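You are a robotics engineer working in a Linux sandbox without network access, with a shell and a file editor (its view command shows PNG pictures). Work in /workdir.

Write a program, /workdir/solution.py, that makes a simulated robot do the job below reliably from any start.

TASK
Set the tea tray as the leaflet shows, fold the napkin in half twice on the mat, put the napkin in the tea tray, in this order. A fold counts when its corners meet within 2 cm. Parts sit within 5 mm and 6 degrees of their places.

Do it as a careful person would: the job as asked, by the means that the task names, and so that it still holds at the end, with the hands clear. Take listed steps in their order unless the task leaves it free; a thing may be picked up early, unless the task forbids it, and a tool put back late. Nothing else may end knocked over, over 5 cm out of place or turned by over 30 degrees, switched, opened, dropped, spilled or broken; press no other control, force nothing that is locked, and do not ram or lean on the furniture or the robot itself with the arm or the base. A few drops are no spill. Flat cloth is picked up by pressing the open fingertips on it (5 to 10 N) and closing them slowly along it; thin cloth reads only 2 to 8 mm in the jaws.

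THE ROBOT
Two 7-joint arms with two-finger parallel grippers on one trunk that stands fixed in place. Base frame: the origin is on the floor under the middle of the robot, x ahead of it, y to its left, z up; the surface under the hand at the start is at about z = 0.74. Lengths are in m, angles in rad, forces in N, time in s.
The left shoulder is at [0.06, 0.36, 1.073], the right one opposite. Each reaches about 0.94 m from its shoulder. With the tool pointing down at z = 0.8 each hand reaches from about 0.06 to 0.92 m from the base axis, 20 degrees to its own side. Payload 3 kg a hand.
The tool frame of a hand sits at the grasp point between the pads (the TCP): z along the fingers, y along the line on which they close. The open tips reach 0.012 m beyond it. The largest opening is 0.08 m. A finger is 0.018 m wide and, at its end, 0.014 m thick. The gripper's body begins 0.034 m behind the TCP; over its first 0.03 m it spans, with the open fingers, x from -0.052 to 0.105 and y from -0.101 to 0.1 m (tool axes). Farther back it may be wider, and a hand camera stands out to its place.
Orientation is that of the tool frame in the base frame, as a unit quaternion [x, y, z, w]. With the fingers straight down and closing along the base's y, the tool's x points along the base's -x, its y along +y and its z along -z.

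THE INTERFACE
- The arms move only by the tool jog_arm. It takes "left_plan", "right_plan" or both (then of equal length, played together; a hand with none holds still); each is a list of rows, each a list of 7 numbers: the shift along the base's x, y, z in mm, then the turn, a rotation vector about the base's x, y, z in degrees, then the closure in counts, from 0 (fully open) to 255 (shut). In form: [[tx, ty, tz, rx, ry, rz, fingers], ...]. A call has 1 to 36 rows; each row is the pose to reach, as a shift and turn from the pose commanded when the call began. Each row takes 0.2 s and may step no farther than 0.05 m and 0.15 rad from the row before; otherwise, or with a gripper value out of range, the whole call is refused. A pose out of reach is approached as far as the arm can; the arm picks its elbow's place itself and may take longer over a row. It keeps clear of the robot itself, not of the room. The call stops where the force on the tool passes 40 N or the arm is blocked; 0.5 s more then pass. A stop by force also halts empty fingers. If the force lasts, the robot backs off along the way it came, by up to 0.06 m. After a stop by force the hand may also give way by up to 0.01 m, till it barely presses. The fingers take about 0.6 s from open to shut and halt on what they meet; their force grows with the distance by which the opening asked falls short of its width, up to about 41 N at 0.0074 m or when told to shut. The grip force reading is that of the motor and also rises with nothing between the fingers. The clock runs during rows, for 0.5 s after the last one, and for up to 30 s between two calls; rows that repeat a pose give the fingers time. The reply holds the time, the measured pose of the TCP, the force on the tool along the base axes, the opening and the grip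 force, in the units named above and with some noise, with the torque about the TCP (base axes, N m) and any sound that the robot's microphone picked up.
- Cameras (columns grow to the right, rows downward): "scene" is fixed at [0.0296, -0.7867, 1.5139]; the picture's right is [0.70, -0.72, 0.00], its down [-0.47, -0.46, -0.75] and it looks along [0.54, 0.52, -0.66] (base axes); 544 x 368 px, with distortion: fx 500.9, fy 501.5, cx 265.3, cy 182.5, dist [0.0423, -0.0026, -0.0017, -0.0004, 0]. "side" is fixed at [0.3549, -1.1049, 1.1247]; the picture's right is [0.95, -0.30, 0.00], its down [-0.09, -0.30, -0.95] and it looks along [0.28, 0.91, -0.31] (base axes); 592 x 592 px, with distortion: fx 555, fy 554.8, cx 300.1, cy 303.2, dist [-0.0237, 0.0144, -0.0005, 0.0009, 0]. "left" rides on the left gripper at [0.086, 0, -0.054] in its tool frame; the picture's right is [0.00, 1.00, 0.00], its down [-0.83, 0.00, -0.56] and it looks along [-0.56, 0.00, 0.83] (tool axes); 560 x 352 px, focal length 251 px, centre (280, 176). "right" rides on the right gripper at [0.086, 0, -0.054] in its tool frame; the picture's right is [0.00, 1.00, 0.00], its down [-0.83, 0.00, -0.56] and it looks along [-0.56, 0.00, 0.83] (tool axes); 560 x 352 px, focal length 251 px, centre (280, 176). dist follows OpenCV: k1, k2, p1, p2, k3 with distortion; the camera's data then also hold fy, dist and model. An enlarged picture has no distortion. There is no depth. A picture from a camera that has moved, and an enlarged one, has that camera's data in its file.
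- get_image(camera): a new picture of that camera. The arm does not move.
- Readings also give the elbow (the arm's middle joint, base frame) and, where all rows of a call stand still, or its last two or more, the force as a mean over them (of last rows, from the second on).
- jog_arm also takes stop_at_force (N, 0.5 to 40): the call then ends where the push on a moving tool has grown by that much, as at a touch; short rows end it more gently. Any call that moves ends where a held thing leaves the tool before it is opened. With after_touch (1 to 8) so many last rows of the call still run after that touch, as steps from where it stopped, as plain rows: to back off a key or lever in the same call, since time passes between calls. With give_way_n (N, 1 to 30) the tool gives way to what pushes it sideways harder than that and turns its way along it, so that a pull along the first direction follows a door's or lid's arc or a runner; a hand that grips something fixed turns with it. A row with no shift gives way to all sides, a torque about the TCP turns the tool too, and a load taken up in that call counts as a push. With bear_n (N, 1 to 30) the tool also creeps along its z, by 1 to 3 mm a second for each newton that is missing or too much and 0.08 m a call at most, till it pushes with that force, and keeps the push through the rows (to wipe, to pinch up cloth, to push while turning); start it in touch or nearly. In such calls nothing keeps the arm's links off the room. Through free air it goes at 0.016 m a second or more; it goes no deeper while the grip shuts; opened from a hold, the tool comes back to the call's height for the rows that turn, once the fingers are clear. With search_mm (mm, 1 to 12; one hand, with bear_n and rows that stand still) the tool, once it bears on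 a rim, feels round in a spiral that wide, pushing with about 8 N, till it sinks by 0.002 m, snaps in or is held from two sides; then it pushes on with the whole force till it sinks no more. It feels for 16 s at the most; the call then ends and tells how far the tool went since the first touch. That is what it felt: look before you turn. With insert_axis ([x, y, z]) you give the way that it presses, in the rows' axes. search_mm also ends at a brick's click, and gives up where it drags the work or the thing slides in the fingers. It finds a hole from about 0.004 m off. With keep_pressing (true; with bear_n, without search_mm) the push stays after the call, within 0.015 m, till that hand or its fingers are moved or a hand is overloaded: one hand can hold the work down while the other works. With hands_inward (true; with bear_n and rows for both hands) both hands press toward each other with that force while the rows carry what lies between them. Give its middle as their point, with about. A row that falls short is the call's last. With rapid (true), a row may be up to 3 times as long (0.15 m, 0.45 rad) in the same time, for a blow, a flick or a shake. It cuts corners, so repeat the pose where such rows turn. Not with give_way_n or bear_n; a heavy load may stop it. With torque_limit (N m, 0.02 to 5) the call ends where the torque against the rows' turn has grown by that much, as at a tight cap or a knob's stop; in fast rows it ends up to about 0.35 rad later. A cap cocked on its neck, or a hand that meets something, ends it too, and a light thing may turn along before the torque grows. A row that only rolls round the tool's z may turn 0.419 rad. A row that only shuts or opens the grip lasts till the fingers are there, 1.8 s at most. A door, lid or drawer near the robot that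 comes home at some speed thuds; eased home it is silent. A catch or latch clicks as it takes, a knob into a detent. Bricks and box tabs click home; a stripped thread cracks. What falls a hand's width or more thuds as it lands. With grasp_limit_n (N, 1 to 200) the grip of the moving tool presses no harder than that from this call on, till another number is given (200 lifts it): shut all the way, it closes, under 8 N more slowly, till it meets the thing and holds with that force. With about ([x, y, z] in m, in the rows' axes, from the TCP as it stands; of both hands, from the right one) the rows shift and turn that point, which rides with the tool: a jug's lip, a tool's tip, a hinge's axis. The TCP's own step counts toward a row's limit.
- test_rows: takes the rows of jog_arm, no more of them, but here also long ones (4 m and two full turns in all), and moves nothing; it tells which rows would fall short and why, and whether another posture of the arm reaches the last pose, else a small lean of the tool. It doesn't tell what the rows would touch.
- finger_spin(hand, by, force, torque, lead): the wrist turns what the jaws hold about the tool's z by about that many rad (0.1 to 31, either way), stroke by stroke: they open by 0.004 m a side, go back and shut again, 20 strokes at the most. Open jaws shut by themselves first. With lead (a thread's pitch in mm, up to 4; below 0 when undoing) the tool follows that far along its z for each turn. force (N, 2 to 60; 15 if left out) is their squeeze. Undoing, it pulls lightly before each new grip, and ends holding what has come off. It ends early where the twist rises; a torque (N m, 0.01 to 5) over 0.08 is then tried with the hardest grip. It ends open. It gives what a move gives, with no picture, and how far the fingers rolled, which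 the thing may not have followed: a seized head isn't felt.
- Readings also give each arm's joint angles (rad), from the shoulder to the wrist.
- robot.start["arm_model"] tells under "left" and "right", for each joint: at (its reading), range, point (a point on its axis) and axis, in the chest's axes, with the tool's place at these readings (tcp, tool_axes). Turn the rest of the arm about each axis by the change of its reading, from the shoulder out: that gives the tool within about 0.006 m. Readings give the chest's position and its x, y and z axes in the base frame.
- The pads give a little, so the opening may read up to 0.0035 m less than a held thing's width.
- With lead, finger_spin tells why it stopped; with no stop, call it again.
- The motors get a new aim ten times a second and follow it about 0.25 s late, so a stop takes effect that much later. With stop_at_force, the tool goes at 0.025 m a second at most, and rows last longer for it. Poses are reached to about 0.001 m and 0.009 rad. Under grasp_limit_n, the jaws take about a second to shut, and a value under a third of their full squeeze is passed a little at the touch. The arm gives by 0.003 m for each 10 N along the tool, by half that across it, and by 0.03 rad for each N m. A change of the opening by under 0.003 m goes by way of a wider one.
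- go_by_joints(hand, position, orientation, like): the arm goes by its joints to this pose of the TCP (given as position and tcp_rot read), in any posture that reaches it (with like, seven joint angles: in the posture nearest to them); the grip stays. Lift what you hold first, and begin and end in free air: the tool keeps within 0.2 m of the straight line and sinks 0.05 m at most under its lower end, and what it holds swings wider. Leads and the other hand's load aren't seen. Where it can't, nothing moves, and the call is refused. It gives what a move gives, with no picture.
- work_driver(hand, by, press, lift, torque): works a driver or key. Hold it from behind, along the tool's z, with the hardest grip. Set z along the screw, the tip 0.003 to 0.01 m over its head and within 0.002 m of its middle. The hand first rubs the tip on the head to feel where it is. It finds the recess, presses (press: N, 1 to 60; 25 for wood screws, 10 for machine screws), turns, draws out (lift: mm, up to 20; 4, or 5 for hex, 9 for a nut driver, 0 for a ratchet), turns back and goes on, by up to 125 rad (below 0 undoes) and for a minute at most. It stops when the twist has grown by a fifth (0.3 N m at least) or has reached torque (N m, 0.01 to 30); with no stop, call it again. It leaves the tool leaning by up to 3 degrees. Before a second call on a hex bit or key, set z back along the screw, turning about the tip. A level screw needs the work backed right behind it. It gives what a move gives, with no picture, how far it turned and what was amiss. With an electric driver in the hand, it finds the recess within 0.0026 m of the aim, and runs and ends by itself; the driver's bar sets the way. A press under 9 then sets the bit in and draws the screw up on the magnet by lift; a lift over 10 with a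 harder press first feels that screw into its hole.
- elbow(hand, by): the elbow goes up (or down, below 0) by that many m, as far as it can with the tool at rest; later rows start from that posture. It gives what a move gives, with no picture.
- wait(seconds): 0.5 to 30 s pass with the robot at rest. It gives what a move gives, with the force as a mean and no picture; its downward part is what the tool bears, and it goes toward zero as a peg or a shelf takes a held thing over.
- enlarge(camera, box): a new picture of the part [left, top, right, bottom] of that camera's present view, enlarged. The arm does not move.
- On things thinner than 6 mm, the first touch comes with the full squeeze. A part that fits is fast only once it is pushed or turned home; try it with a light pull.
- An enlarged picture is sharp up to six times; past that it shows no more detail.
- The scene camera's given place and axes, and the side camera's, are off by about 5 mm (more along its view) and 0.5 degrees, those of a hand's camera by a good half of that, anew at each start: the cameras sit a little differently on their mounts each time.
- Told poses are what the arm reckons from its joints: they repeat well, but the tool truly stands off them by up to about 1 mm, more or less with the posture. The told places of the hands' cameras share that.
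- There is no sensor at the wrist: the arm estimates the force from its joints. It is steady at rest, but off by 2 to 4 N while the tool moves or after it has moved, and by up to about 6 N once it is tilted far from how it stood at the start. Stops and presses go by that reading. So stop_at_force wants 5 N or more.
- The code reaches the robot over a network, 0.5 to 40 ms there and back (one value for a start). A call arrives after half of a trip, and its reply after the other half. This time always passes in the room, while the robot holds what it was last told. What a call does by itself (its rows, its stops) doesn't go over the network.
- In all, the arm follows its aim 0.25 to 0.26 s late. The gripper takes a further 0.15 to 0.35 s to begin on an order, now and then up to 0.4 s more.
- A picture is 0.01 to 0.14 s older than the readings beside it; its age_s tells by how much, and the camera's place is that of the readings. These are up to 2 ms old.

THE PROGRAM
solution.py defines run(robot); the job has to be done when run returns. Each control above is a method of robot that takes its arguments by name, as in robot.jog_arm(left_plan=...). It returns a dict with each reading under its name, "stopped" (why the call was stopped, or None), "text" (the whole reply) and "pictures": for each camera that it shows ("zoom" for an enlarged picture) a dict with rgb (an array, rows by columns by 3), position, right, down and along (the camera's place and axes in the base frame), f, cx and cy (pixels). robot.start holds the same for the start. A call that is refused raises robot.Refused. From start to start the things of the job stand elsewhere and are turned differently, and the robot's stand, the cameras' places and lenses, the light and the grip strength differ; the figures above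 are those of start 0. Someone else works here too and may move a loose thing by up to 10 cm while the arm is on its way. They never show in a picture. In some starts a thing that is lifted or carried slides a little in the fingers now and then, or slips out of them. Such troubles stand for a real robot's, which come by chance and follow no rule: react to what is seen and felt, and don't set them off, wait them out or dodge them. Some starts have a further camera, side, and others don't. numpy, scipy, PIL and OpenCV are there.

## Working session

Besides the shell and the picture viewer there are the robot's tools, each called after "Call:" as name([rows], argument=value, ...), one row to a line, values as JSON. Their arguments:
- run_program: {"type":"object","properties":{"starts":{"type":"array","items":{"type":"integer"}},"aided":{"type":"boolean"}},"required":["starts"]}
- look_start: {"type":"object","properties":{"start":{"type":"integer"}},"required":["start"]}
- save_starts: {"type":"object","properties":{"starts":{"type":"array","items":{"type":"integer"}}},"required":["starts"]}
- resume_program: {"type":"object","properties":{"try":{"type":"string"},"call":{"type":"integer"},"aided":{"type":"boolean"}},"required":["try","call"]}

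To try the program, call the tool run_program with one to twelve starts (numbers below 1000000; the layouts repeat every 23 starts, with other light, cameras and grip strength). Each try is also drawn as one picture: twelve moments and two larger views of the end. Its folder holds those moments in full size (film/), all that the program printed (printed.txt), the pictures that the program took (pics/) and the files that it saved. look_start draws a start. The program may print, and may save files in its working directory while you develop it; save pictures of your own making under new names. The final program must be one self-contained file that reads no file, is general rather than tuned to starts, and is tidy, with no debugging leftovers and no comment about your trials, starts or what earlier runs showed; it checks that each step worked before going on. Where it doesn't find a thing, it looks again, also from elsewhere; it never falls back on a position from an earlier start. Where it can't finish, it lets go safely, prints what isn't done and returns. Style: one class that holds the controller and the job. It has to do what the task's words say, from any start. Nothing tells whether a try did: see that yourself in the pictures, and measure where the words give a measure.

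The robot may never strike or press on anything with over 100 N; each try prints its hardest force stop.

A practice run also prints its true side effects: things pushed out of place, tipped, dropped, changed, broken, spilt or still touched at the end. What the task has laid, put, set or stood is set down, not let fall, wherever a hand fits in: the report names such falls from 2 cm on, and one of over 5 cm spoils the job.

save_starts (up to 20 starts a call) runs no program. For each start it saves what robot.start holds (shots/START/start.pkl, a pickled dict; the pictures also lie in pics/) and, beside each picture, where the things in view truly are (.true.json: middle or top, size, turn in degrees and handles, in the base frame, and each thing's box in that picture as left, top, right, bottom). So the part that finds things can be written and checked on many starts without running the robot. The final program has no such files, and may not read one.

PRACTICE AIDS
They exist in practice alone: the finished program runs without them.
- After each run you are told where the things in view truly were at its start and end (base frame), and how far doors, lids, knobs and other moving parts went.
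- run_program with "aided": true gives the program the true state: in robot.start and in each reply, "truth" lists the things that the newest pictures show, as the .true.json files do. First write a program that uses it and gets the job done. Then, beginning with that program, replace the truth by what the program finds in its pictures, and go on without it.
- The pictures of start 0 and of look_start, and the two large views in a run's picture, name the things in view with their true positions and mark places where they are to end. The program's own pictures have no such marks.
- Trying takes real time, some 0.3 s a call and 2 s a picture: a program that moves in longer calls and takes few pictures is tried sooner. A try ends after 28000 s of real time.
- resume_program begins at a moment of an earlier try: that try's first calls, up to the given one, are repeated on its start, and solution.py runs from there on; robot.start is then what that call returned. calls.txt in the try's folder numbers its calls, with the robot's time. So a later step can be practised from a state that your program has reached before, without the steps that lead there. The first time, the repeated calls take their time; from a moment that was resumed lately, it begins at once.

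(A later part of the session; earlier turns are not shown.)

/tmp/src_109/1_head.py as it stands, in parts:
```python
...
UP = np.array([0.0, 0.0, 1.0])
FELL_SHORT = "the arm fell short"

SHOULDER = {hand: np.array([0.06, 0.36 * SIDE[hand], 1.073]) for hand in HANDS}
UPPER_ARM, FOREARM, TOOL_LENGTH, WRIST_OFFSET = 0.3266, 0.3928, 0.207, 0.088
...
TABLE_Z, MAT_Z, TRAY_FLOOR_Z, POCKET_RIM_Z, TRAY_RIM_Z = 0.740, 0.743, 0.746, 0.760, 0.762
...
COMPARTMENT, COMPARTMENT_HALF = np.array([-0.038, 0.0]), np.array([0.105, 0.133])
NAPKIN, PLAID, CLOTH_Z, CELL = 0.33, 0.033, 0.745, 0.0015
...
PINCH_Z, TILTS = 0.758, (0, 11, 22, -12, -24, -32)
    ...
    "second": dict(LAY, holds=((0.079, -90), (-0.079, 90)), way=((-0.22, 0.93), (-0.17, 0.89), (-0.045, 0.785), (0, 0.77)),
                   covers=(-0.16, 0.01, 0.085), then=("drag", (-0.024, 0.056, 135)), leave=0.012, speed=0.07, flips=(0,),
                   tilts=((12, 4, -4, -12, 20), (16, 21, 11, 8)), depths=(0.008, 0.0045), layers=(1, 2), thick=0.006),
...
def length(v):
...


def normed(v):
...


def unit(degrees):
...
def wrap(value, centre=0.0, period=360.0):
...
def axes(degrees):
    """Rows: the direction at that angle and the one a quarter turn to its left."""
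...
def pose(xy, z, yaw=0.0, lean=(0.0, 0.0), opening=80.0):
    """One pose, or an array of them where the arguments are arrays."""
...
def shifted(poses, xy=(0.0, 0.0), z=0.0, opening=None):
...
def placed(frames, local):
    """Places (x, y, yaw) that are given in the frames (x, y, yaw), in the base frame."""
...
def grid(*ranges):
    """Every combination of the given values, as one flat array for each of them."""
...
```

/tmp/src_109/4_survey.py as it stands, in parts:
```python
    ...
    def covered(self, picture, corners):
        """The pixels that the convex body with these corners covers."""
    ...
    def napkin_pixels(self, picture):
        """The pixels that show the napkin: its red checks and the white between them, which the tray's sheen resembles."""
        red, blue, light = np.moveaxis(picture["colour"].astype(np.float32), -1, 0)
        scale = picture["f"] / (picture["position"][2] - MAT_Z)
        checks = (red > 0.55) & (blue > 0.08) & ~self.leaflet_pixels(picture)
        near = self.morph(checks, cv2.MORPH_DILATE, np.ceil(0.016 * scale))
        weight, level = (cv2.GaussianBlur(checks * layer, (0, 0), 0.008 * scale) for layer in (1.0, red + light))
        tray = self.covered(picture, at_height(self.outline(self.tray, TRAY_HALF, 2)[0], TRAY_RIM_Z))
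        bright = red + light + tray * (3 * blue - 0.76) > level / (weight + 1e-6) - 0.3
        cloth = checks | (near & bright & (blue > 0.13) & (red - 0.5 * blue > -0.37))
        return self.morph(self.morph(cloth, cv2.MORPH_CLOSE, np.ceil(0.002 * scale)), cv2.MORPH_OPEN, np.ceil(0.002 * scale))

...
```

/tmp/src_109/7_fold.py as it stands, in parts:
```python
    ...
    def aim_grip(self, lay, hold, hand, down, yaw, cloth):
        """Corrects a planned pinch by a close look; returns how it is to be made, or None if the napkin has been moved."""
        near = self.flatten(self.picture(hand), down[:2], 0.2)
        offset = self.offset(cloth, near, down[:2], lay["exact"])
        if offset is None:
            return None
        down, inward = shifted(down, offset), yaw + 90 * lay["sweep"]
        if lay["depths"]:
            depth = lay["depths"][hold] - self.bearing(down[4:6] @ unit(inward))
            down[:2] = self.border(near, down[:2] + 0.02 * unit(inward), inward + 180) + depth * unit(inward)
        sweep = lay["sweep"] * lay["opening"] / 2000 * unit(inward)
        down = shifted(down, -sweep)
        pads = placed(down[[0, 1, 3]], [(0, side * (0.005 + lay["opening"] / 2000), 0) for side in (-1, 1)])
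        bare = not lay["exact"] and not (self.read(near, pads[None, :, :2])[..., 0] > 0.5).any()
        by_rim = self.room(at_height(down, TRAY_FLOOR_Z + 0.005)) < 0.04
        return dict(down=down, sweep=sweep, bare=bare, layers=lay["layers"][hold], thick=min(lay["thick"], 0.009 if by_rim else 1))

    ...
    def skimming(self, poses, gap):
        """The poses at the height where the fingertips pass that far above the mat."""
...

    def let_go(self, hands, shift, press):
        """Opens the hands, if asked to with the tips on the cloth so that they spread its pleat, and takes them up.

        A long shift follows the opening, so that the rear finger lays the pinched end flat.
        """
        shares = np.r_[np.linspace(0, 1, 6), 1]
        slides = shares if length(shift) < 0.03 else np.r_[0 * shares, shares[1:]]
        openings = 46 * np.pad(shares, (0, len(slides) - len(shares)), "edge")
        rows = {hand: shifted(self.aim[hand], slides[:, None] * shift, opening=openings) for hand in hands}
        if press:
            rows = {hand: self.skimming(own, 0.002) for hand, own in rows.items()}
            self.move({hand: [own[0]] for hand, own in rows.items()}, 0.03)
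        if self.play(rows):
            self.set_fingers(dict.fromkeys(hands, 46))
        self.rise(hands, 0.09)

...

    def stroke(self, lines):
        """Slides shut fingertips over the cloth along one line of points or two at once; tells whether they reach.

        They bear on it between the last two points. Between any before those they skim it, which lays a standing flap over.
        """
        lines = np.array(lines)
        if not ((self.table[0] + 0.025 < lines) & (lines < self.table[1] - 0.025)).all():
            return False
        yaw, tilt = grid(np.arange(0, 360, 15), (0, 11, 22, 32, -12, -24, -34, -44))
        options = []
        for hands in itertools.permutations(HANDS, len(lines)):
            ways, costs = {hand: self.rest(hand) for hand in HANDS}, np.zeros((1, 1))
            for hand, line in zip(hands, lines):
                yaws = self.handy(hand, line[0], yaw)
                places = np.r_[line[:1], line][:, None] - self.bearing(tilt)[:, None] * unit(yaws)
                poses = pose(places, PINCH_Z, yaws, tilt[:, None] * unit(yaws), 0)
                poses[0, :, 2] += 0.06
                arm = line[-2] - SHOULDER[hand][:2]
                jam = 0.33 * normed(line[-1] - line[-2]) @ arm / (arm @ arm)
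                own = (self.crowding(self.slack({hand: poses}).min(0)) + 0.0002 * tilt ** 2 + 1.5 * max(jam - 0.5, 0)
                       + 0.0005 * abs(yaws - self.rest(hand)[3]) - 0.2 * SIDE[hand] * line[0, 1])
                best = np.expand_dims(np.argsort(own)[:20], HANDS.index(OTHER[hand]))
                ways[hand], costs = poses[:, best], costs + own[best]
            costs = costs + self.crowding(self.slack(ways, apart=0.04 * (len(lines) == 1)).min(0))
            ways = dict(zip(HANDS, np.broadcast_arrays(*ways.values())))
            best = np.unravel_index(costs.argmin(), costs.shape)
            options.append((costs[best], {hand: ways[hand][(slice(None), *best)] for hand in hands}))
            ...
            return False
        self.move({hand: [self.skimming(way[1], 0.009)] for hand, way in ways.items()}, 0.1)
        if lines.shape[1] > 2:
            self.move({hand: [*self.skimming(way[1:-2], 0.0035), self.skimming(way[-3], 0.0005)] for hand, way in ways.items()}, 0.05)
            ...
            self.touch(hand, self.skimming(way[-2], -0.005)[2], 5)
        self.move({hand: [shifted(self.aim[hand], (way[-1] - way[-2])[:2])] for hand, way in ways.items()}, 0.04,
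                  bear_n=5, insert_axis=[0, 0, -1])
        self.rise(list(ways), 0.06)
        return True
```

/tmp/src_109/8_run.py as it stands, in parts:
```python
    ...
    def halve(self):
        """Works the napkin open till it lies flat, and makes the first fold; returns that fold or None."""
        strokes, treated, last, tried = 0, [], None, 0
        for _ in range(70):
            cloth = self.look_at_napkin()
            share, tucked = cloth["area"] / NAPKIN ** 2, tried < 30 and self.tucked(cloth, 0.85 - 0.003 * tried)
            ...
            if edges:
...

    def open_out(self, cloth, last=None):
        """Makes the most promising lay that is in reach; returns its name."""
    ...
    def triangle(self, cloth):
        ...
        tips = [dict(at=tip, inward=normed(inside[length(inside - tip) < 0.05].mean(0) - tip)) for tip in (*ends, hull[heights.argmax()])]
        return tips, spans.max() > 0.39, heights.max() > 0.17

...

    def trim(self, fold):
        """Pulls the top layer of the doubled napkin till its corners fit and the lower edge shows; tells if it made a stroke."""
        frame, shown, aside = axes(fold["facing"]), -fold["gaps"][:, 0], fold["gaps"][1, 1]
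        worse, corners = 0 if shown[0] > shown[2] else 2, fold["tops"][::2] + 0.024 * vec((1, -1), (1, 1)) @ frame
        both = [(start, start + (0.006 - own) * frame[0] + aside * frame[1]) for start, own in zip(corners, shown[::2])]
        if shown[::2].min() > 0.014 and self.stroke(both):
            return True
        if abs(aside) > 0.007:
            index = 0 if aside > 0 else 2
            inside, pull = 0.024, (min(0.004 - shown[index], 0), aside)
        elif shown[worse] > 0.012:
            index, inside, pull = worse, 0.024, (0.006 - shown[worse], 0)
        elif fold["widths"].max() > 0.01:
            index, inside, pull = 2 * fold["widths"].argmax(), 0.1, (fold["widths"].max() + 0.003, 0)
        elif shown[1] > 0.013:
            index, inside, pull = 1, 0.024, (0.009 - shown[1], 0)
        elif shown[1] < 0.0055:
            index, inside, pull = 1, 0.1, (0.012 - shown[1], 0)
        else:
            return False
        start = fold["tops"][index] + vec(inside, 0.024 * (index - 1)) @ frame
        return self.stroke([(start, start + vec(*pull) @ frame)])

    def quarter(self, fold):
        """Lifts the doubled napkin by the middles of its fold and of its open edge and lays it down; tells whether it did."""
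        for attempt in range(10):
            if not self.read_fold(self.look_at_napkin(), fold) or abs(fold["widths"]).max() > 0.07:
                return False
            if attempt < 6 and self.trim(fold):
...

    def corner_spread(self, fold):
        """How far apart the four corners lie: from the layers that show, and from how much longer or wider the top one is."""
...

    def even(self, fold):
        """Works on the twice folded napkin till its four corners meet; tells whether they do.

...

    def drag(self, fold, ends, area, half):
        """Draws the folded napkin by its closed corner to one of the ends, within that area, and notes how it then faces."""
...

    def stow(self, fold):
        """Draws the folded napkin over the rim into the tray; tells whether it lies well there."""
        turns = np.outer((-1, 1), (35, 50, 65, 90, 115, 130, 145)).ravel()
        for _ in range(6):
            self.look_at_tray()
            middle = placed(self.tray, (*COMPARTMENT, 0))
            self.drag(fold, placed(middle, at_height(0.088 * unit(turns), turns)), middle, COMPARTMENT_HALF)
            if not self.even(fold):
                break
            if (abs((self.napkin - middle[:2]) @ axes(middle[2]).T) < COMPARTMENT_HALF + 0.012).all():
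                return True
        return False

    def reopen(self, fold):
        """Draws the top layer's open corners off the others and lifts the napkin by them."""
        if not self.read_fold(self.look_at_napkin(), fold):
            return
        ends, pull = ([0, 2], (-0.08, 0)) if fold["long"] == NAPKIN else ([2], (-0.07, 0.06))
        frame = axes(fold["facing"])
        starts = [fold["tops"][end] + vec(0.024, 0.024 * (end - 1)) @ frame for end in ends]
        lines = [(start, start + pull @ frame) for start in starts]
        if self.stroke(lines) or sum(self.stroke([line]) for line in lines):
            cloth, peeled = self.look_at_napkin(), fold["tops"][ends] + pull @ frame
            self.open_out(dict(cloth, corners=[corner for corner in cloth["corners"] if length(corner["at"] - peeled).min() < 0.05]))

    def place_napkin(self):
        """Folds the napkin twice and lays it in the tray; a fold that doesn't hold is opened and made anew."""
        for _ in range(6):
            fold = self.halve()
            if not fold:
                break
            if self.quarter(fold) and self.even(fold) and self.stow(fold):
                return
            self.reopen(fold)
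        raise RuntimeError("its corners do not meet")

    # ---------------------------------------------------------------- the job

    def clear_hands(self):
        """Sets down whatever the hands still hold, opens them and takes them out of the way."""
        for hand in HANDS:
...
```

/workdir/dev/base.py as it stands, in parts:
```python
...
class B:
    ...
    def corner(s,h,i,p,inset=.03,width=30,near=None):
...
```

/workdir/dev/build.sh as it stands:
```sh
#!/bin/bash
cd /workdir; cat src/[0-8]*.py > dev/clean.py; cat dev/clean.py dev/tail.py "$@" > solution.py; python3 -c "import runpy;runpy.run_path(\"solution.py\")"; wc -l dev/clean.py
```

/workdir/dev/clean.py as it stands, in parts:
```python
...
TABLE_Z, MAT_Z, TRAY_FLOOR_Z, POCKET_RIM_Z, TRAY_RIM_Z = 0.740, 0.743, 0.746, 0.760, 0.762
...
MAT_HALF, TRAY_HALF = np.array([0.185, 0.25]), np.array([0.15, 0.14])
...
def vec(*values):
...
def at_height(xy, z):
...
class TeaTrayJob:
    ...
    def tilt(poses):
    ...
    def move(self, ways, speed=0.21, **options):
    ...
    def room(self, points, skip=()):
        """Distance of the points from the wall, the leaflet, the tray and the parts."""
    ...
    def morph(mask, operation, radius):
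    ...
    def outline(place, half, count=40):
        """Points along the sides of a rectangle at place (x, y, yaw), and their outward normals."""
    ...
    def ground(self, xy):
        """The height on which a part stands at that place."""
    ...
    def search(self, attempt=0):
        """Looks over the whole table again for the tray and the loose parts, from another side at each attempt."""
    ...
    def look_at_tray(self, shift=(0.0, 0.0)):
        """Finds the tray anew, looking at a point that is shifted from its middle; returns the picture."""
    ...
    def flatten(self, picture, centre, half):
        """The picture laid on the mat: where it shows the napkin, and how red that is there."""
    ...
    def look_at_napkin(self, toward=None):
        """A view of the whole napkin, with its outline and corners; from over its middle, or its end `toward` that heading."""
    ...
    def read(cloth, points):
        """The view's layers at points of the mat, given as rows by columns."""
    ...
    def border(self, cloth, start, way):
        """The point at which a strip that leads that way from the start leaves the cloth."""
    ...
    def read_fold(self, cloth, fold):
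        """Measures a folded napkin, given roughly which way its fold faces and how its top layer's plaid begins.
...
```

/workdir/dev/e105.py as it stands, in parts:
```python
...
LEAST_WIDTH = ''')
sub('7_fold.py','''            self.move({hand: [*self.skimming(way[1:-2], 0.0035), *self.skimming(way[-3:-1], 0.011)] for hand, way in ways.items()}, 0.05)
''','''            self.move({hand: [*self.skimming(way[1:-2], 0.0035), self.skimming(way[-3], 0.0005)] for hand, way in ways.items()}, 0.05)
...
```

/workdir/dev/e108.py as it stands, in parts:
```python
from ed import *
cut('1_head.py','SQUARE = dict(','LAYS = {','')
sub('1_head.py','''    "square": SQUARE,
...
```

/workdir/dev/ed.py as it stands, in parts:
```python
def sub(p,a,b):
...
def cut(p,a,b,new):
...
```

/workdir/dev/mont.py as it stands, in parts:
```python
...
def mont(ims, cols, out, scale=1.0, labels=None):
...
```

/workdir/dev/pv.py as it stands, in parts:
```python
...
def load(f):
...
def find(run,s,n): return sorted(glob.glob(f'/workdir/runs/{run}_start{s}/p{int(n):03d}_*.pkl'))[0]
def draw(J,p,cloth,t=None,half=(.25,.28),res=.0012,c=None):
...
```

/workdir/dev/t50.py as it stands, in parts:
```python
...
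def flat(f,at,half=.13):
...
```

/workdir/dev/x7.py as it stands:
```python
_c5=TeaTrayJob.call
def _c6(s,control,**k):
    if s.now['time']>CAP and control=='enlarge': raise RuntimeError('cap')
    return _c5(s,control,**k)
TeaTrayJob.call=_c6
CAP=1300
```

```bash
cd /workdir/dev; cat > q6.py <<'EOF'
import re,glob,sys,ast,numpy as np
for d in sorted(sum((glob.glob(f'/workdir/runs/{r}_*') for r in sys.argv[1:]),[])):
    ev='';out=[]
    for l in open(d+'/log.txt'):
        m=re.search(r'#\d+ +(stroke|drag|stow|lay \[second)',l)
        if m: ev+={'stroke':'s','drag':'D','stow':'T','lay [second':'2'}[m[1]]
        m=re.search(r'FOLD +dists (\[.*?\])',l)
        if m: tr=eval(m[1])[-1]
        e=re.search(r'READ (\[\[.*?\]\]) w (\[.*?\]).*est(\d+) true (.*)',l)
        if e:
            T=sorted(ast.literal_eval(e[4])[1]); g=ast.literal_eval(e[1])
            if int(e[3])<24: print(d[-11:],ev[-4:].rjust(4),'g',g,'w',e[2],'est',e[3],'TRUE',tr,str(T).replace(' ',''))
            ev=''
EOF
python3 q6.py 100 109 | sed 's/, /,/g' | uniq -w 60
```

```text
100_start52    D g [[-10,-8],[-19,-8],[-10,-1]] w [-20,1] est 11 TRUE 8 [[-10,-4],[-5,-3],[-3,1],[-2,-2]]
100_start52   TD g [[-10,-9],[-20,-12],[-10,-3]] w [-20,4] est 15 TRUE 8 [[-8,-4],[-3,-5],[-3,-1],[0,-2]]
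100_start55    s g [[-10,5],[-6,-5],[-5,-10]] w [-22,6] est 19 TRUE 34 [[-12,22],[-4,-11],[1,1],[21,12]]
100_start55 sss2 g [[2,-7],[1,-14],[4,-7]] w [10,17] est 18 TRUE 31 [[0,-7],[6,8],[23,-8],[25,-16]]
100_start55    D g [[1,-6],[1,-15],[3,-9]] w [7,18] est 20 TRUE 30 [[1,-8],[7,6],[24,-10],[25,-18]]
100_start55    s g [[2,-3],[1,-7],[2,-4]] w [13,17] est 17 TRUE 22 [[1,-4],[5,6],[21,-1],[22,-7]]
100_start55   TD g [[0,-7],[1,-23],[3,-16]] w [15,15] est 22 TRUE 23 [[-2,-8],[5,3],[16,-10],[18,-16]]
100_start55    s g [[1,-6],[1,-20],[2,-14]] w [16,13] est 19 TRUE 24 [[-2,-7],[4,4],[16,-10],[18,-15]]
100_start58 sss2 g [[-2,1],[1,-8],[1,-8]] w [12,10] est 14 TRUE 27 [[-1,3],[0,-6],[9,5],[20,12]]
100_start58    D g [[-1,-4],[1,-22],[2,-17]] w [-24,-3] est 17 TRUE 20 [[-2,2],[0,-18],[0,-10],[11,-4]]
100_start65    D g [[-5,0],[-5,-16],[-5,-16]] w [-7,10] est 22 TRUE 24 [[-4,-16],[-1,-1],[1,3],[10,-20]]
100_start65      g [[-6,-1],[-3,-16],[-4,-15]] w [0,10] est 20 TRUE 24 [[-3,-16],[0,-1],[2,3],[11,-20]]
109_start46    s g [[-5,4],[-10,4],[-15,0]] w [15,4] est 21 TRUE 32 [[-19,9],[-17,8],[1,1],[12,8]]
109_start46    D g [[-5,3],[-12,3],[-14,0]] w [13,9] est 23 TRUE 28 [[-18,9],[-18,11],[1,3],[9,5]]
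109_start46    s g [[-3,0],[-5,0],[-7,0]] w [3,14] est 22 TRUE 28 [[-8,8],[-7,6],[3,1],[20,1]]
109_start46      g [[-2,2],[-4,2],[-7,0]] w [1,12] est 20 TRUE 28 [[-8,10],[-7,8],[2,3],[19,3]]
109_start47    D g [[-5,3],[-14,2],[-15,-1]] w [2,4] est 20 TRUE 39 [[-16,1],[-14,14],[2,-1],[21,-4]]
109_start47    s g [[-1,2],[-3,2],[-4,0]] w [6,13] est 18 TRUE 41 [[-3,1],[-3,13],[1,-2],[33,-4]]
109_start47    s g [[-5,4],[-10,1],[-7,-3]] w [10,14] est 22 TRUE 38 [[-6,18],[-5,-2],[1,0],[25,-5]]
109_start48 sss2 g [[-2,2],[-8,-8],[-18,-10]] w [21,3] est 23 TRUE 35 [[-19,-1],[-9,8],[3,9],[15,-9]]
109_start48    s g [[-4,4],[-11,4],[-19,0]] w [20,0] est 19 TRUE 31 [[-18,5],[-17,18],[3,9],[9,1]]
109_start50 sss2 g [[2,9],[-5,12],[-16,3]] w [11,-4] est 20 TRUE 40 [[-18,18],[-16,10],[1,1],[18,29]]
109_start50    s g [[1,8],[-4,10],[-16,2]] w [17,0] est 22 TRUE 44 [[-20,20],[-13,13],[0,2],[23,31]]
109_start50    D g [[1,3],[-12,5],[-17,2]] w [9,0] est 19 TRUE 40 [[-19,15],[-14,5],[0,2],[20,23]]
109_start50    s g [[1,4],[-5,4],[-4,1]] w [5,13] est 19 TRUE 45 [[-11,14],[-1,2],[0,2],[33,21]]
109_start50      g [[1,3],[-5,3],[-4,1]] w [7,12] est 17 TRUE 45 [[-11,15],[0,3],[1,3],[34,22]]
109_start51 sss2 g [[-1,0],[-1,-2],[-1,-1]] w [2,7] est 9 TRUE 13 [[-2,-2],[0,2],[1,2],[5,9]]
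109_start51   TD g [[0,-3],[-1,-3],[-6,0]] w [8,-1] est 6 TRUE 5 [[-9,6],[-7,6],[-7,6],[-4,7]]
109_start51    D g [[-1,-4],[-2,-5],[-4,-1]] w [-16,6] est 10 TRUE 4 [[-6,0],[-4,0],[-3,0],[-2,-3]]
109_start51    D g [[-1,-3],[-2,-4],[-4,-1]] w [-12,4] est 9 TRUE 4 [[-5,0],[-3,1],[-2,1],[-1,-2]]
109_start51    D g [[-1,-3],[-2,-4],[-4,-1]] w [-14,5] est 9 TRUE 4 [[-5,1],[-3,2],[-2,2],[-1,-1]]
109_start51    D g [[-1,-3],[-2,-4],[-4,-1]] w [-13,5] est 9 TRUE 4 [[-4,0],[-3,1],[-2,1],[-1,-2]]
109_start51    D g [[-1,-3],[-2,-5],[-4,-1]] w [-12,5] est 9 TRUE 4 [[-5,1],[-3,1],[-2,2],[-1,-1]]
109_start51      g [[-1,-3],[-2,-4],[-3,-2]] w [-18,6] est 10 TRUE 4 [[-3,2],[-1,3],[0,3],[1,0]]
109_start54 sss2 g [[0,-2],[0,-13],[1,-10]] w [26,10] est 15 TRUE 16 [[-1,-4],[-1,-3],[8,-6],[14,-6]]
109_start54   TD g [[1,-2],[3,-13],[1,-11]] w [19,16] est 20 TRUE 18 [[-1,-3],[3,-3],[10,-9],[12,-15]]
109_start54    s g [[1,-2],[2,-3],[1,-1]] w [16,14] est 14 TRUE 18 [[0,-3],[3,-4],[11,-9],[12,-16]]
109_start57 sss2 g [[1,-4],[-1,-8],[0,-4]] w [4,12] est 13 TRUE 21 [[-3,-4],[1,1],[4,-4],[14,9]]
109_start57    s g [[-2,-4],[-9,-19],[-10,-15]] w [8,8] est 23 TRUE 18 [[-8,-5],[2,3],[7,-12],[9,-12]]
109_start57    s g [[-2,-4],[-5,-9],[-9,-5]] w [8,9] est 18 TRUE 26 [[-3,7],[3,6],[12,0],[22,-4]]
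109_start57    s g [[0,-4],[-8,-6],[-8,-2]] w [9,9] est 17 TRUE 26 [[1,9],[4,9],[15,3],[25,-1]]
109_start60 sss2 g [[0,-1],[0,-1],[0,0]] w [19,15] est 15 TRUE 13 [[-2,-4],[2,-1],[8,-2],[10,-1]]
109_start60    s g [[0,1],[-4,1],[-4,0]] w [15,0] est 5 TRUE 12 [[-9,-1],[-1,1],[1,2],[3,0]]
109_start60   TD g [[1,-2],[0,-2],[0,0]] w [21,12] est 13 TRUE 9 [[-5,1],[0,0],[2,2],[4,1]]
109_start60    D g [[1,-1],[1,-2],[0,-1]] w [10,12] est 13 TRUE 7 [[-4,-2],[2,-2],[2,-1],[3,-2]]
109_start66 sss2 g [[-1,-3],[-3,-11],[-3,-8]] w [12,13] est 18 TRUE 37 [[-1,-4],[0,-1],[6,-9],[30,17]]
109_start66    s g [[-2,0],[-6,0],[-9,-1]] w [13,5] est 16 TRUE 35 [[-7,4],[-3,0],[1,-1],[21,25]]
109_start66    s g [[-1,-1],[-3,-3],[-3,-1]] w [12,13] est 16 TRUE 36 [[-2,3],[0,0],[2,-1],[27,24]]
109_start66   TD g [[-5,-3],[-8,-14],[-10,-11]] w [-7,4] est 18 TRUE 15 [[-9,1],[-6,-9],[1,2],[5,-5]]
109_start66    s g [[-4,-2],[-8,-13],[-9,-10]] w [-3,5] est 18 TRUE 16 [[-9,2],[-6,-10],[0,1],[5,-6]]
109_start66    s g [[-3,-2],[-9,-12],[-10,-10]] w [-6,6] est 19 TRUE 16 [[-9,2],[-7,-9],[0,1],[4,-6]]
109_start66    s g [[-1,-1],[-9,-12],[-10,-10]] w [-6,4] est 18 TRUE 16 [[-10,2],[-7,-9],[0,0],[4,-5]]
109_start67 sss2 g [[1,-6],[-1,-17],[-1,-11]] w [17,19] est 22 TRUE 23 [[-3,-13],[1,-1],[4,-4],[21,-14]]
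109_start67    s g [[0,1],[-5,1],[-14,0]] w [18,9] est 23 TRUE 22 [[-16,2],[-11,10],[1,0],[6,-1]]
109_start67    s g [[2,-1],[0,-2],[-4,-1]] w [14,15] est 20 TRUE 24 [[-8,0],[-1,8],[1,-1],[17,-2]]
109_start67    s g [[1,1],[-5,1],[-14,0]] w [22,-1] est 16 TRUE 24 [[-18,4],[-12,11],[1,0],[6,2]]
109_start67   TD g [[0,-1],[-4,-6],[-4,-6]] w [14,10] est 16 TRUE 21 [[-15,1],[-11,1],[2,-1],[4,-7]]
109_start67    s g [[0,-1],[-4,-5],[-4,-4]] w [12,7] est 13 TRUE 21 [[-14,1],[-11,1],[2,-1],[5,-7]]
```

```bash
cd /workdir/dev; cat > q7.py <<'EOF'
from pv import *
import re
ims=[];lab=[]
for a in sys.argv[2:]:
    run,s=a.split(':'); L=open(f'/workdir/runs/{run}_start{s}/log.txt').read().split('\n'); arm=False
    for l in L:
        if re.search(sys.argv[1],l): arm=True
        m=re.search(r'LOOK p(\d+)',l)
        if m and arm:
            J,p,T=load(find(run,s,m[1])); c=vec(*T['napkin']['centre'][:2]); cl=J.flatten(p,c,.2); cl.update(tips=[],corners=[])
            im,Q=draw(J,p,cl,T['napkin'],(.135,.135),.00072,c)
            ims.append(im); lab.append(f'{run}/{s} p{m[1]}'); break
mont(ims,4,'/workdir/dev/a.png',1.0,lab)
EOF
python3 q7.py 'lay \[second' 109:{51,54,57,60,66,67} 100:{58,65}; cp a.png b.png; python3 q7.py '#\d+ +stow' 109:{51,54,57,60,66,67} 100:{58,55}; python3 -c "
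import cv2,numpy as np; cv2.imwrite('a.png',np.vstack([cv2.imread('b.png'),cv2.imread('a.png')]))"; grep -n "frame\[1\]), 0" /tmp/src_099/8_run.py | cut -c1-150
```

```text
173:            plan = self.lay("second", cloth, [(0, grips + vec(*(0.007 * frame[1]), 0))])
```

View /workdir/dev/a.png

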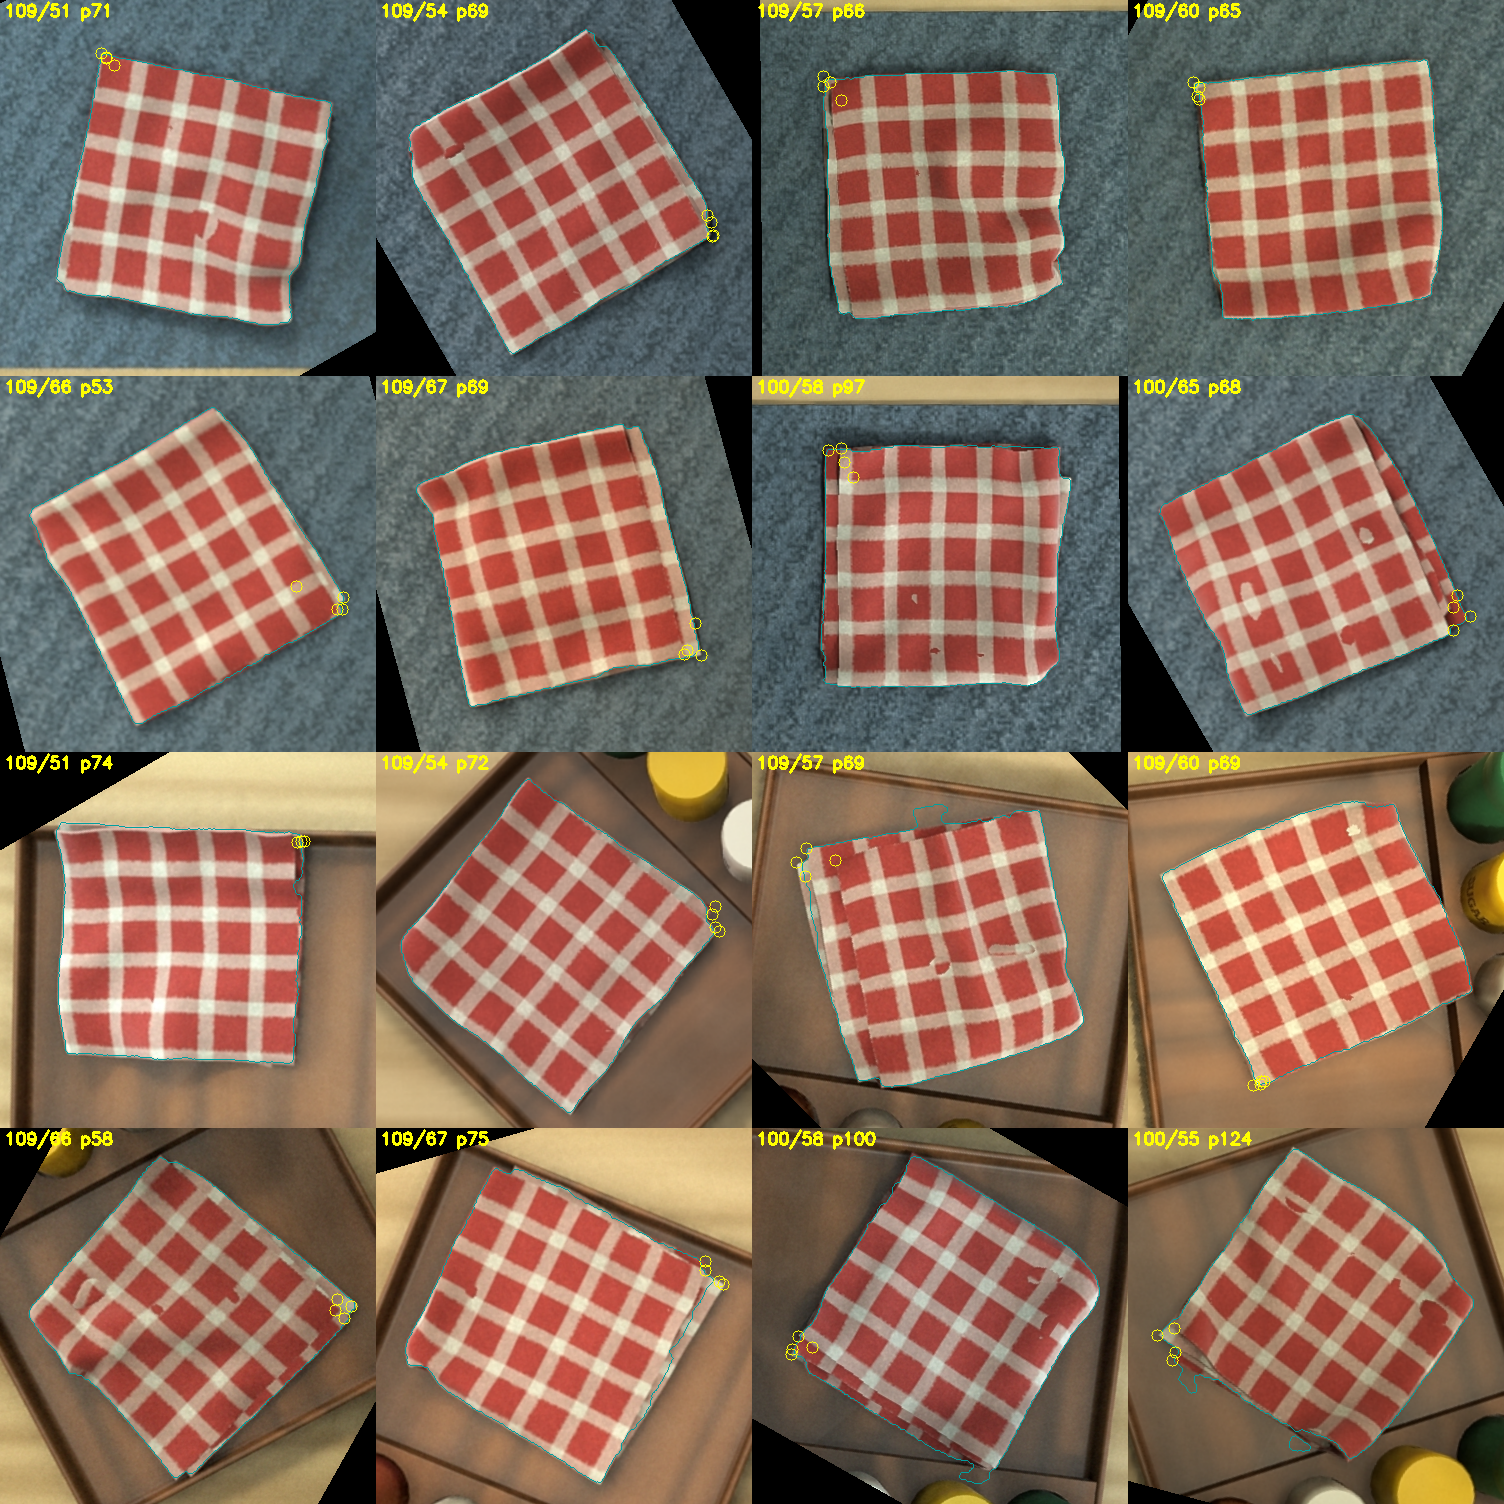

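```bash
cd /workdir/dev; cp -r ../src /tmp/src_110; grep -n "def ground" -A10 ../src/*.py | cut -d- -f3-; cat > e1.py <<'EOF'
from ed import *
cut('4_survey.py','        near = self.morph(checks, cv2.MORPH_DILATE, np.ceil(0.016 * scale))\n','        return self.morph(self.morph(cloth','''        away = cv2.distanceTransform(np.uint8(~checks), cv2.DIST_L2, 3) / scale
        weight, level = (cv2.GaussianBlur(checks * layer, (0, 0), 0.009 * scale) for layer in (1.0, red + light))
        tray = self.covered(picture, at_height(self.outline(self.tray, TRAY_HALF, 2)[0], TRAY_RIM_Z))
        bright = red + light + tray * (3 * blue - 0.76) > level / (weight + 1e-9) - np.where(away < 0.016, 0.3, 0.18)
        cloth = checks | ((away < 0.03) & bright & (blue > 0.13) & (red - 0.5 * blue > -0.37))
''')
EOF
cat ed.py; python3 e1.py; sed -n 140,152p ../src/4_survey.py; cd ..; dev/build.sh; cd dev;  python3 q7.py '#\d+ +stow' 109:{51,54,57,60,66,67,47} 100:{58,55,52}
```

```text
../src/4_survey.py:279:    def ground(self, xy):
        """The height on which a part stands at that place."""
        if self.tray is not None and (abs((xy - self.tray[:2]) @ axes(self.tray[2]).T) < TRAY_HALF).all():
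            return TRAY_FLOOR_Z
        return MAT_Z if (abs((xy - self.mat[:2]) @ axes(self.mat[2]).T) < self.mat_half).all() else TABLE_Z

def sub(p,a,b):
    p='/workdir/src/'+p; s=open(p).read(); assert s.count(a)==1,(p,s.count(a),a); open(p,'w').write(s.replace(a,b))
def cut(p,a,b,new):
    p='/workdir/src/'+p; s=open(p).read(); i=s.index(a); j=s.index(b,i) if b else len(s); open(p,'w').write(s[:i]+new+s[j:])
    def napkin_pixels(self, picture):
        """The pixels that show the napkin: its red checks and the white between them, which the tray's sheen resembles."""
        red, blue, light = np.moveaxis(picture["colour"].astype(np.float32), -1, 0)
        scale = picture["f"] / (picture["position"][2] - MAT_Z)
        checks = (red > 0.55) & (blue > 0.08) & ~self.leaflet_pixels(picture)
        away = cv2.distanceTransform(np.uint8(~checks), cv2.DIST_L2, 3) / scale
        weight, level = (cv2.GaussianBlur(checks * layer, (0, 0), 0.009 * scale) for layer in (1.0, red + light))
        tray = self.covered(picture, at_height(self.outline(self.tray, TRAY_HALF, 2)[0], TRAY_RIM_Z))
        bright = red + light + tray * (3 * blue - 0.76) > level / (weight + 1e-9) - np.where(away < 0.016, 0.3, 0.18)
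        cloth = checks | ((away < 0.03) & bright & (blue > 0.13) & (red - 0.5 * blue > -0.37))
        return self.morph(self.morph(cloth, cv2.MORPH_CLOSE, np.ceil(0.002 * scale)), cv2.MORPH_OPEN, np.ceil(0.002 * scale))

    def find_tray(self, pictures):
1998 dev/clean.py
```

View /workdir/dev/a.png

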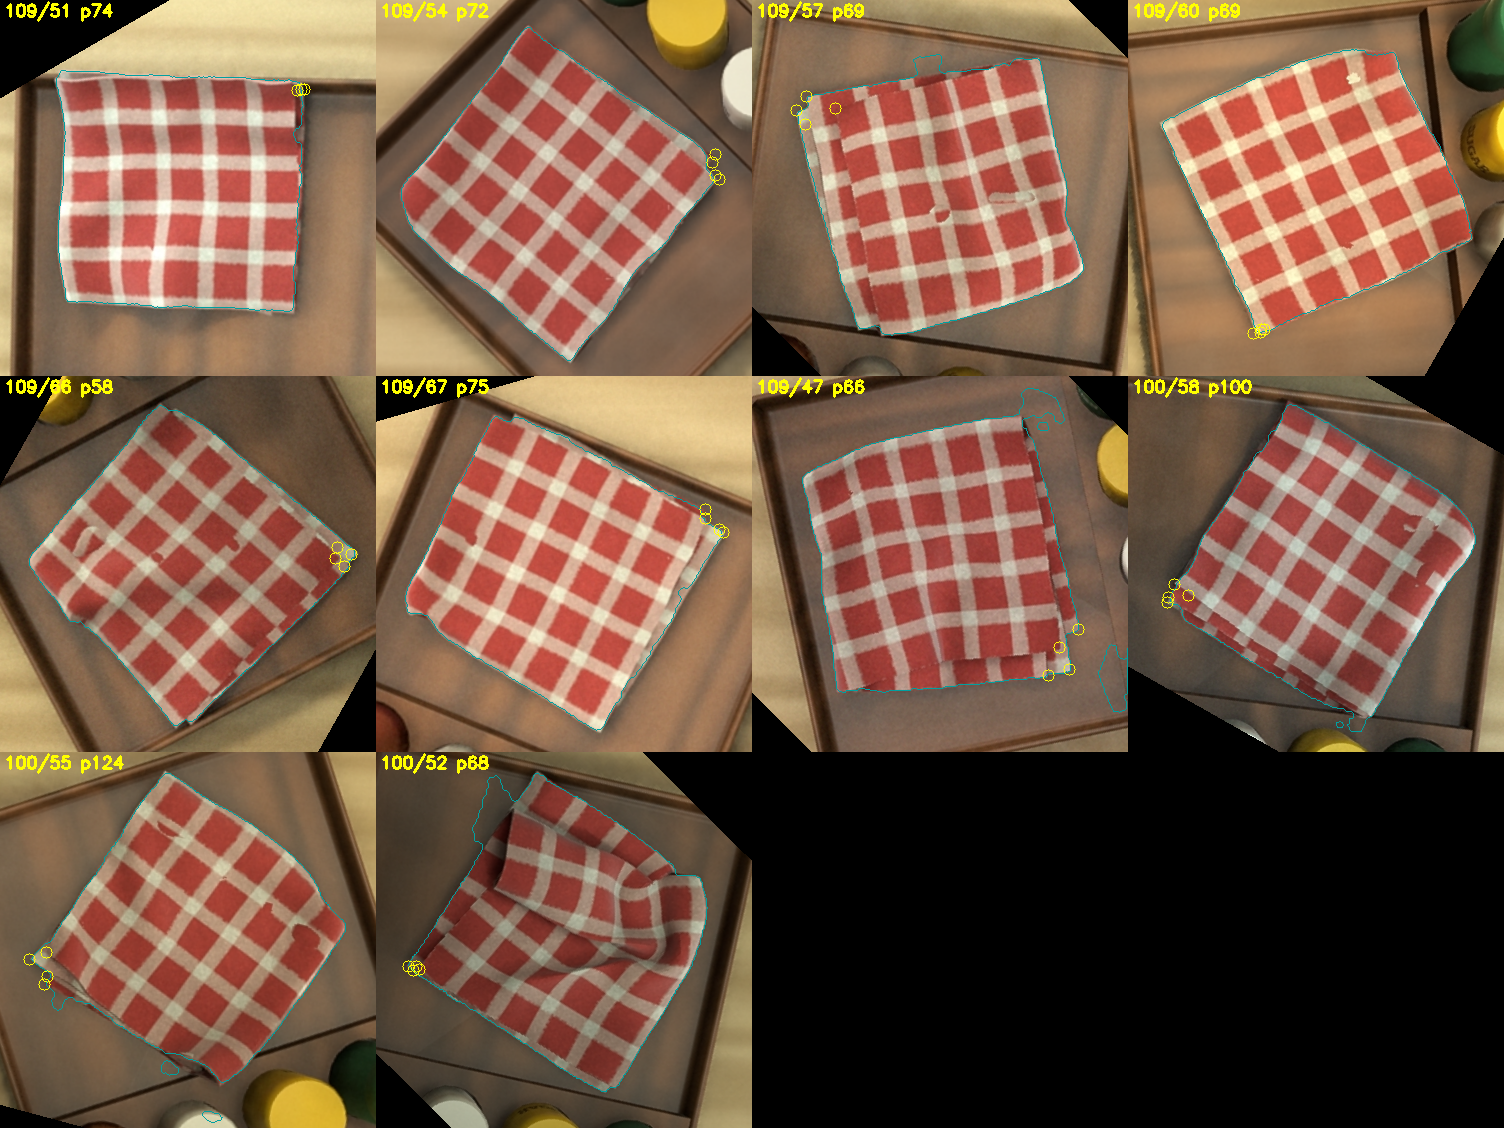

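```bash
cd /workdir/dev; cat > e2.py <<'EOF'
from ed import *
# robust edge
sub('7_fold.py','''            down[:2] = self.border(near, down[:2] + 0.02 * unit(inward), inward + 180) + depth * unit(inward)
''','''            edge = [self.border(near, down[:2] + vec(0.02, aside) @ axes(inward), inward + 180) for aside in (-0.03, 0, 0.03)]
            down[:2] += (np.median((edge - down[:2]) @ unit(inward)) + depth) * unit(inward)
''')
# stroke: twist, rim guard
cut('7_fold.py','    def stroke(self, lines):','        yaw, tilt = grid(np.arange(0, 360, 15), (0, 11','''    def stroke(self, lines, twist=0.0):
        """Slides fingertips over the cloth along one line of points or two at once; tells whether they reach.

        They bear on it between the last two points. Between any before those they skim it, which lays a standing flap over.
        To twist the cloth as well they stand apart.
        """
        lines = np.array(lines)
        on_table = ((self.table[0] + 0.025 < lines) & (lines < self.table[1] - 0.025)).all()
        if not on_table or self.room(at_height(np.linspace(lines[:, -2], lines[:, -1], 12), PINCH_Z)).min() < 0.012:
            return False
''')
sub('7_fold.py','''                poses = pose(places, PINCH_Z, yaws, tilt[:, None] * unit(yaws), 0)
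                poses[0, :, 2] += 0.06
''','''                poses = pose(places, PINCH_Z, yaws, tilt[:, None] * unit(yaws), 36 if twist else 0)
                poses[0, :, 2] += 0.06
                poses[-1, :, 3:6] = np.c_[yaws + twist, tilt[:, None] * unit(yaws + twist)]
''')
sub('7_fold.py','''        self.move({hand: [self.skimming(way[1], 0.009)] for hand, way in ways.items()}, 0.1)
''','''        self.move({hand: [self.skimming(way[1], 0.016 if twist else 0.009)] for hand, way in ways.items()}, 0.1)
''')
sub('7_fold.py','''        self.move({hand: [shifted(self.aim[hand], (way[-1] - way[-2])[:2])] for hand, way in ways.items()}, 0.04,
                  bear_n=5, insert_axis=[0, 0, -1])
''','''        self.move({hand: [self.aim[hand] + way[-1] - way[-2]] for hand, way in ways.items()}, 0.04, bear_n=5, insert_axis=[0, 0, -1])
''')
# trim
cut('8_run.py','    def trim(self, fold):','    def quarter(self, fold):','''    def trim(self, fold):
        """Pulls the top layer of the doubled napkin till it lies flat, fits and lets the lower edge show; tells if it made a stroke."""
        def line(end, inside, inset, *pull):
            start = fold["tops"][end] + vec(inside, inset * (end - 1)) @ frame
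            return start, start + vec(*pull) @ frame

        frame, shown, aside = axes(fold["facing"]), -fold["gaps"][:, 0], fold["gaps"][1, 1]
        worse, slack = 0 if shown[0] > shown[2] else 2, NAPKIN + 0.004 - length(fold["tops"][0] - fold["tops"][2])
        if shown[::2].min() > 0.014 and self.stroke([line(end, 0.024, 0.024, 0.006 - shown[end], aside) for end in (0, 2)]):
            return True
        if abs(aside) > 0.007:
            end = 0 if aside > 0 else 2
            lines = [line(end, 0.024, 0.024, min(0.004 - shown[end], 0), aside)]
        elif slack > 0.006:
            lines = [line(end, 0.024, 0.024, 0, (1 - end) * (slack / 2 + 0.003)) for end in (0, 2)]
        elif shown[worse] > 0.012:
            lines = [line(worse, 0.024, 0.024, 0.006 - shown[worse], 0)]
        elif fold["widths"].max() > 0.012:
            lines = [line(2 * fold["widths"].argmax(), 0.1, 0.024, fold["widths"].max() + 0.003, 0)]
        elif shown[1] > 0.013:
            lines = [line(1, 0.024, 0, 0.009 - shown[1], 0)]
        elif shown[1] < 0.005:
            lines = [line(end, 0.11, 0.085, 0.011 - (shown[end] + shown[1]) / 2, 0) for end in (0, 2)]
        else:
            return False
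        return self.stroke(lines) or (len(lines) == 2 and sum(self.stroke([one]) for one in lines) > 0)

''')
cut('8_run.py','    def even(self, fold):','    def drag(self','''    def meets(self, fold, within):
        """Looks at the twice folded napkin; tells whether its corners meet within that distance, or None if it has lost its shape."""
        if not self.read_fold(self.look_at_napkin(toward=fold["facing"] + 225), fold) or self.corner_spread(fold) > 0.06:
            return None
        return self.corner_spread(fold) < within and fold["scores"][1] > 0.7

    def even(self, fold):
        """Works on the twice folded napkin on the mat till its four corners meet; tells whether they do.

        A stroke draws a top layer that falls short over those that show, and a drag by the closed corner lines the layers up.
        """
        for attempt in range(5):
            meets = self.meets(fold, (0.014, 0.016, 0.018, 0.018, 0.018)[attempt])
            if meets is not False or attempt == 4:
                return bool(meets)
            (shown, right), frame, middle = fold["gaps"][2], axes(fold["facing"]), self.napkin.mean(0)
            pull = vec(max(shown, fold["widths"][1] - 0.004) * (shown < -0.008), (right + 0.003) * (right < -0.012)).clip(None, 0)
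            start = fold["tops"][2] + vec(0.024, 0.024) @ frame
            if length(pull) < 0.006 or self.ground(middle) != MAT_Z or not self.stroke([(start, start + pull @ frame)]):
                turns = fold["facing"] + np.arange(-105, 196, 30)
                ends = np.r_[at_height(middle + 0.19 * unit(turns), turns), at_height(self.mat[:2] + 0.08 * unit(turns), turns)]
                self.drag(fold, ends, self.mat, self.mat_half)

''')
cut('8_run.py','    def stow(self, fold):','    # ---------------------------------------------------------------- the job','''    def stow(self, fold):
        """Draws the folded napkin over the rim and slides it to the middle of its place; tells whether it lies in the tray."""
        turns, beyond = np.outer((-1, 1), (35, 50, 65, 90, 115, 130, 145)).ravel(), np.inf
        for _ in range(6):
            self.look_at_tray()
            place, middle = placed(self.tray, (*COMPARTMENT, 0)), self.napkin.mean(0)
            twist = wrap(place[2] - fold["facing"], 0, 90)
            start = middle + 0.02 * normed(place[:2] - middle)
            if beyond > 0.05 or not self.stroke([(start, place[:2] + (start - middle) @ axes(twist))], twist):
                if beyond < 0.02:
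                    break
                self.drag(fold, placed(place, at_height(0.088 * unit(turns), turns)), place, COMPARTMENT_HALF)
            else:
                fold["facing"] += twist / 2
            if self.meets(fold, 1) is None:
                return False
            corners = fold["tops"][2] + NAPKIN / 2 * vec((0, 0), (0, 1), (1, 0), (1, 1)) @ axes(fold["facing"])
            beyond = (abs((corners - place[:2]) @ axes(place[2]).T) - COMPARTMENT_HALF).max()
            if beyond < -0.002:
                break
        return beyond < 0.02

    def reopen(self, fold):
        """Draws the top layer's open corners off the others and lifts the napkin by them."""
        if not self.read_fold(self.look_at_napkin(), fold):
            return
        ends, pull = ([0, 2], (-0.08, 0)) if fold["long"] == NAPKIN else ([2], (-0.07, 0.06))
        frame = axes(fold["facing"])
        starts = [fold["tops"][end] + vec(0.024, 0.024 * (end - 1)) @ frame for end in ends]
        lines = [(start, start + pull @ frame) for start in starts]
        if self.stroke(lines) or sum(self.stroke([line]) for line in lines):
            cloth, peeled = self.look_at_napkin(), fold["tops"][ends] + pull @ frame
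            self.open_out(dict(cloth, corners=[corner for corner in cloth["corners"] if length(corner["at"] - peeled).min() < 0.05]))

    def place_napkin(self):
        """Folds the napkin twice and lays it in the tray; a fold that doesn't hold is evened or else opened and made anew."""
        while fold := self.halve():
            for _ in range(3 * self.quarter(fold)):
                last_go = self.now["time"] > PATIENCE - 600
                if not (self.even(fold) or last_go) or not self.stow(fold):
                    break
                if self.corner_spread(fold) < 0.018 and fold["scores"][1] > 0.7:
                    return
                if last_go:
                    raise RuntimeError("it lies in the tray, but its corners do not meet")
            self.reopen(fold)
        raise RuntimeError("the napkin could not be spread out and folded in time")

''')
sub('8_run.py','''        for _ in range(70):
            cloth = self.look_at_napkin()''','''        while self.now["time"] < PATIENCE:
            cloth = self.look_at_napkin()''')
sub('8_run.py','spans.max() > 0.39,','spans.max() > 0.378,')
sub('1_head.py','FELL_SHORT = "the arm fell short"\n','FELL_SHORT = "the arm fell short"\nPATIENCE = 2400.0\n')
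EOF
python3 e2.py; grep -n "def view" -A40 ../src/3_see.py | cut -c1-170
```

```text
100:    def viewpoint(self, hand, target, cover, height, other):
101-        """A pose from which the hand's camera looks down on the target from about that height and sees the `cover`."""
102-        yaw, lean, aside = grid(np.arange(-210, 211, 15), (-30, -22, -12, 0), np.linspace(-0.4, 0.4, 9))
103-        skew = np.degrees(np.arctan(aside)) - 23 - lean
104-        poses = pose((0, 0), 0, yaw, lean[:, None] * unit(yaw))
105-        eye, tool = at_height(target[:2] - (aside * height)[:, None] * unit(yaw), TABLE_Z + height), self.turn(poses)
106-        poses[:, :3] = eye - tool.apply(CAMERA_PLACE)
107-        local = (cover - eye[:, None]) @ (tool.as_matrix() @ CAMERA_AXES)
108-        right, down = abs(local[..., 0]) / local[..., 2], local[..., 1] / local[..., 2]
109-        unseen = np.maximum.reduce([right - 1.08, abs(down) - 0.68, np.minimum(-down - 0.33, right - 0.3), 0 * down])
110-        cost = (4 * np.maximum(0.025 - self.slack({hand: poses, OTHER[hand]: other}), 0) + 0.012 * (aside / 0.2) ** 2
111-                + 0.0001 * (skew ** 2 + abs(yaw - self.aim[hand][3])) + 0.03 * length(poses[:, :3] - self.aim[hand][:3])
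112-                + unseen.max(1))
113-        return cost.min(), poses[np.argmin(cost)]
114-
115:    def view(self, hands, target, cover, height, enlarged=True):
116-        """Looks down on the target and the points round it with the hand that suits best; the other steps aside."""
117-        options, cover = [], at_height(cover, MAT_Z)
118-        for hand in hands:
119-            other = OTHER[hand]
120-            aside = {other: self.rest(other)} if length(self.aim[other][:2] - target[:2]) < 0.42 else {}
121-            if aside and length(aside[other][:2] - target[:2]) < 0.42:
122-                aside[other][2] += 0.08
123-            cost, goal = self.viewpoint(hand, target, cover, height, aside.get(other, self.aim[other]))
124-            options.append((cost, hand, {hand: shifted(goal, opening=0 if self.load[hand] else 80), **aside}))
125-        _, hand, goals = min(options, key=lambda option: option[0])
126-        self.travel(goals)
127-        return self.picture(hand, cover if enlarged else None)
```

```bash
cd /workdir/dev; cat > e3.py <<'EOF'
from ed import *
cut('7_fold.py','    def let_go(self, hands, shift, press):','        if press:','''    def let_go(self, hands, shift, press):
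        """Opens the hands, if asked to with the tips on the cloth so that they spread its pleat, and takes them up.

        With the shift, which mostly follows the opening, the rear finger lays the pinched end flat.
        """
        shares = vec(0, 0, 0.15, 0.3, 0.45, 0.6, 0.8, 1, 1)
        rows = {hand: shifted(self.aim[hand], shares[:, None] * shift, opening=np.minimum(9.2 * np.arange(9), 46)) for hand in hands}
''')
sub('1_head.py','leave=0.012, speed=0.07','leave=0.045, speed=0.07')
EOF
cp ../src/7_fold.py /tmp/7_fold_pre.py; python3 e3.py; cat >> c1.py <<'EOF'
EOF
sed -i 's/cuts=\[0,top+1\].*/cuts=[0,top+1,n]/' x41.py; cd ..; dev/build.sh dev/c1.py dev/x12.py dev/x7.py dev/states.py dev/pk.py dev/x41.py
```

```text
2015 dev/clean.py
```

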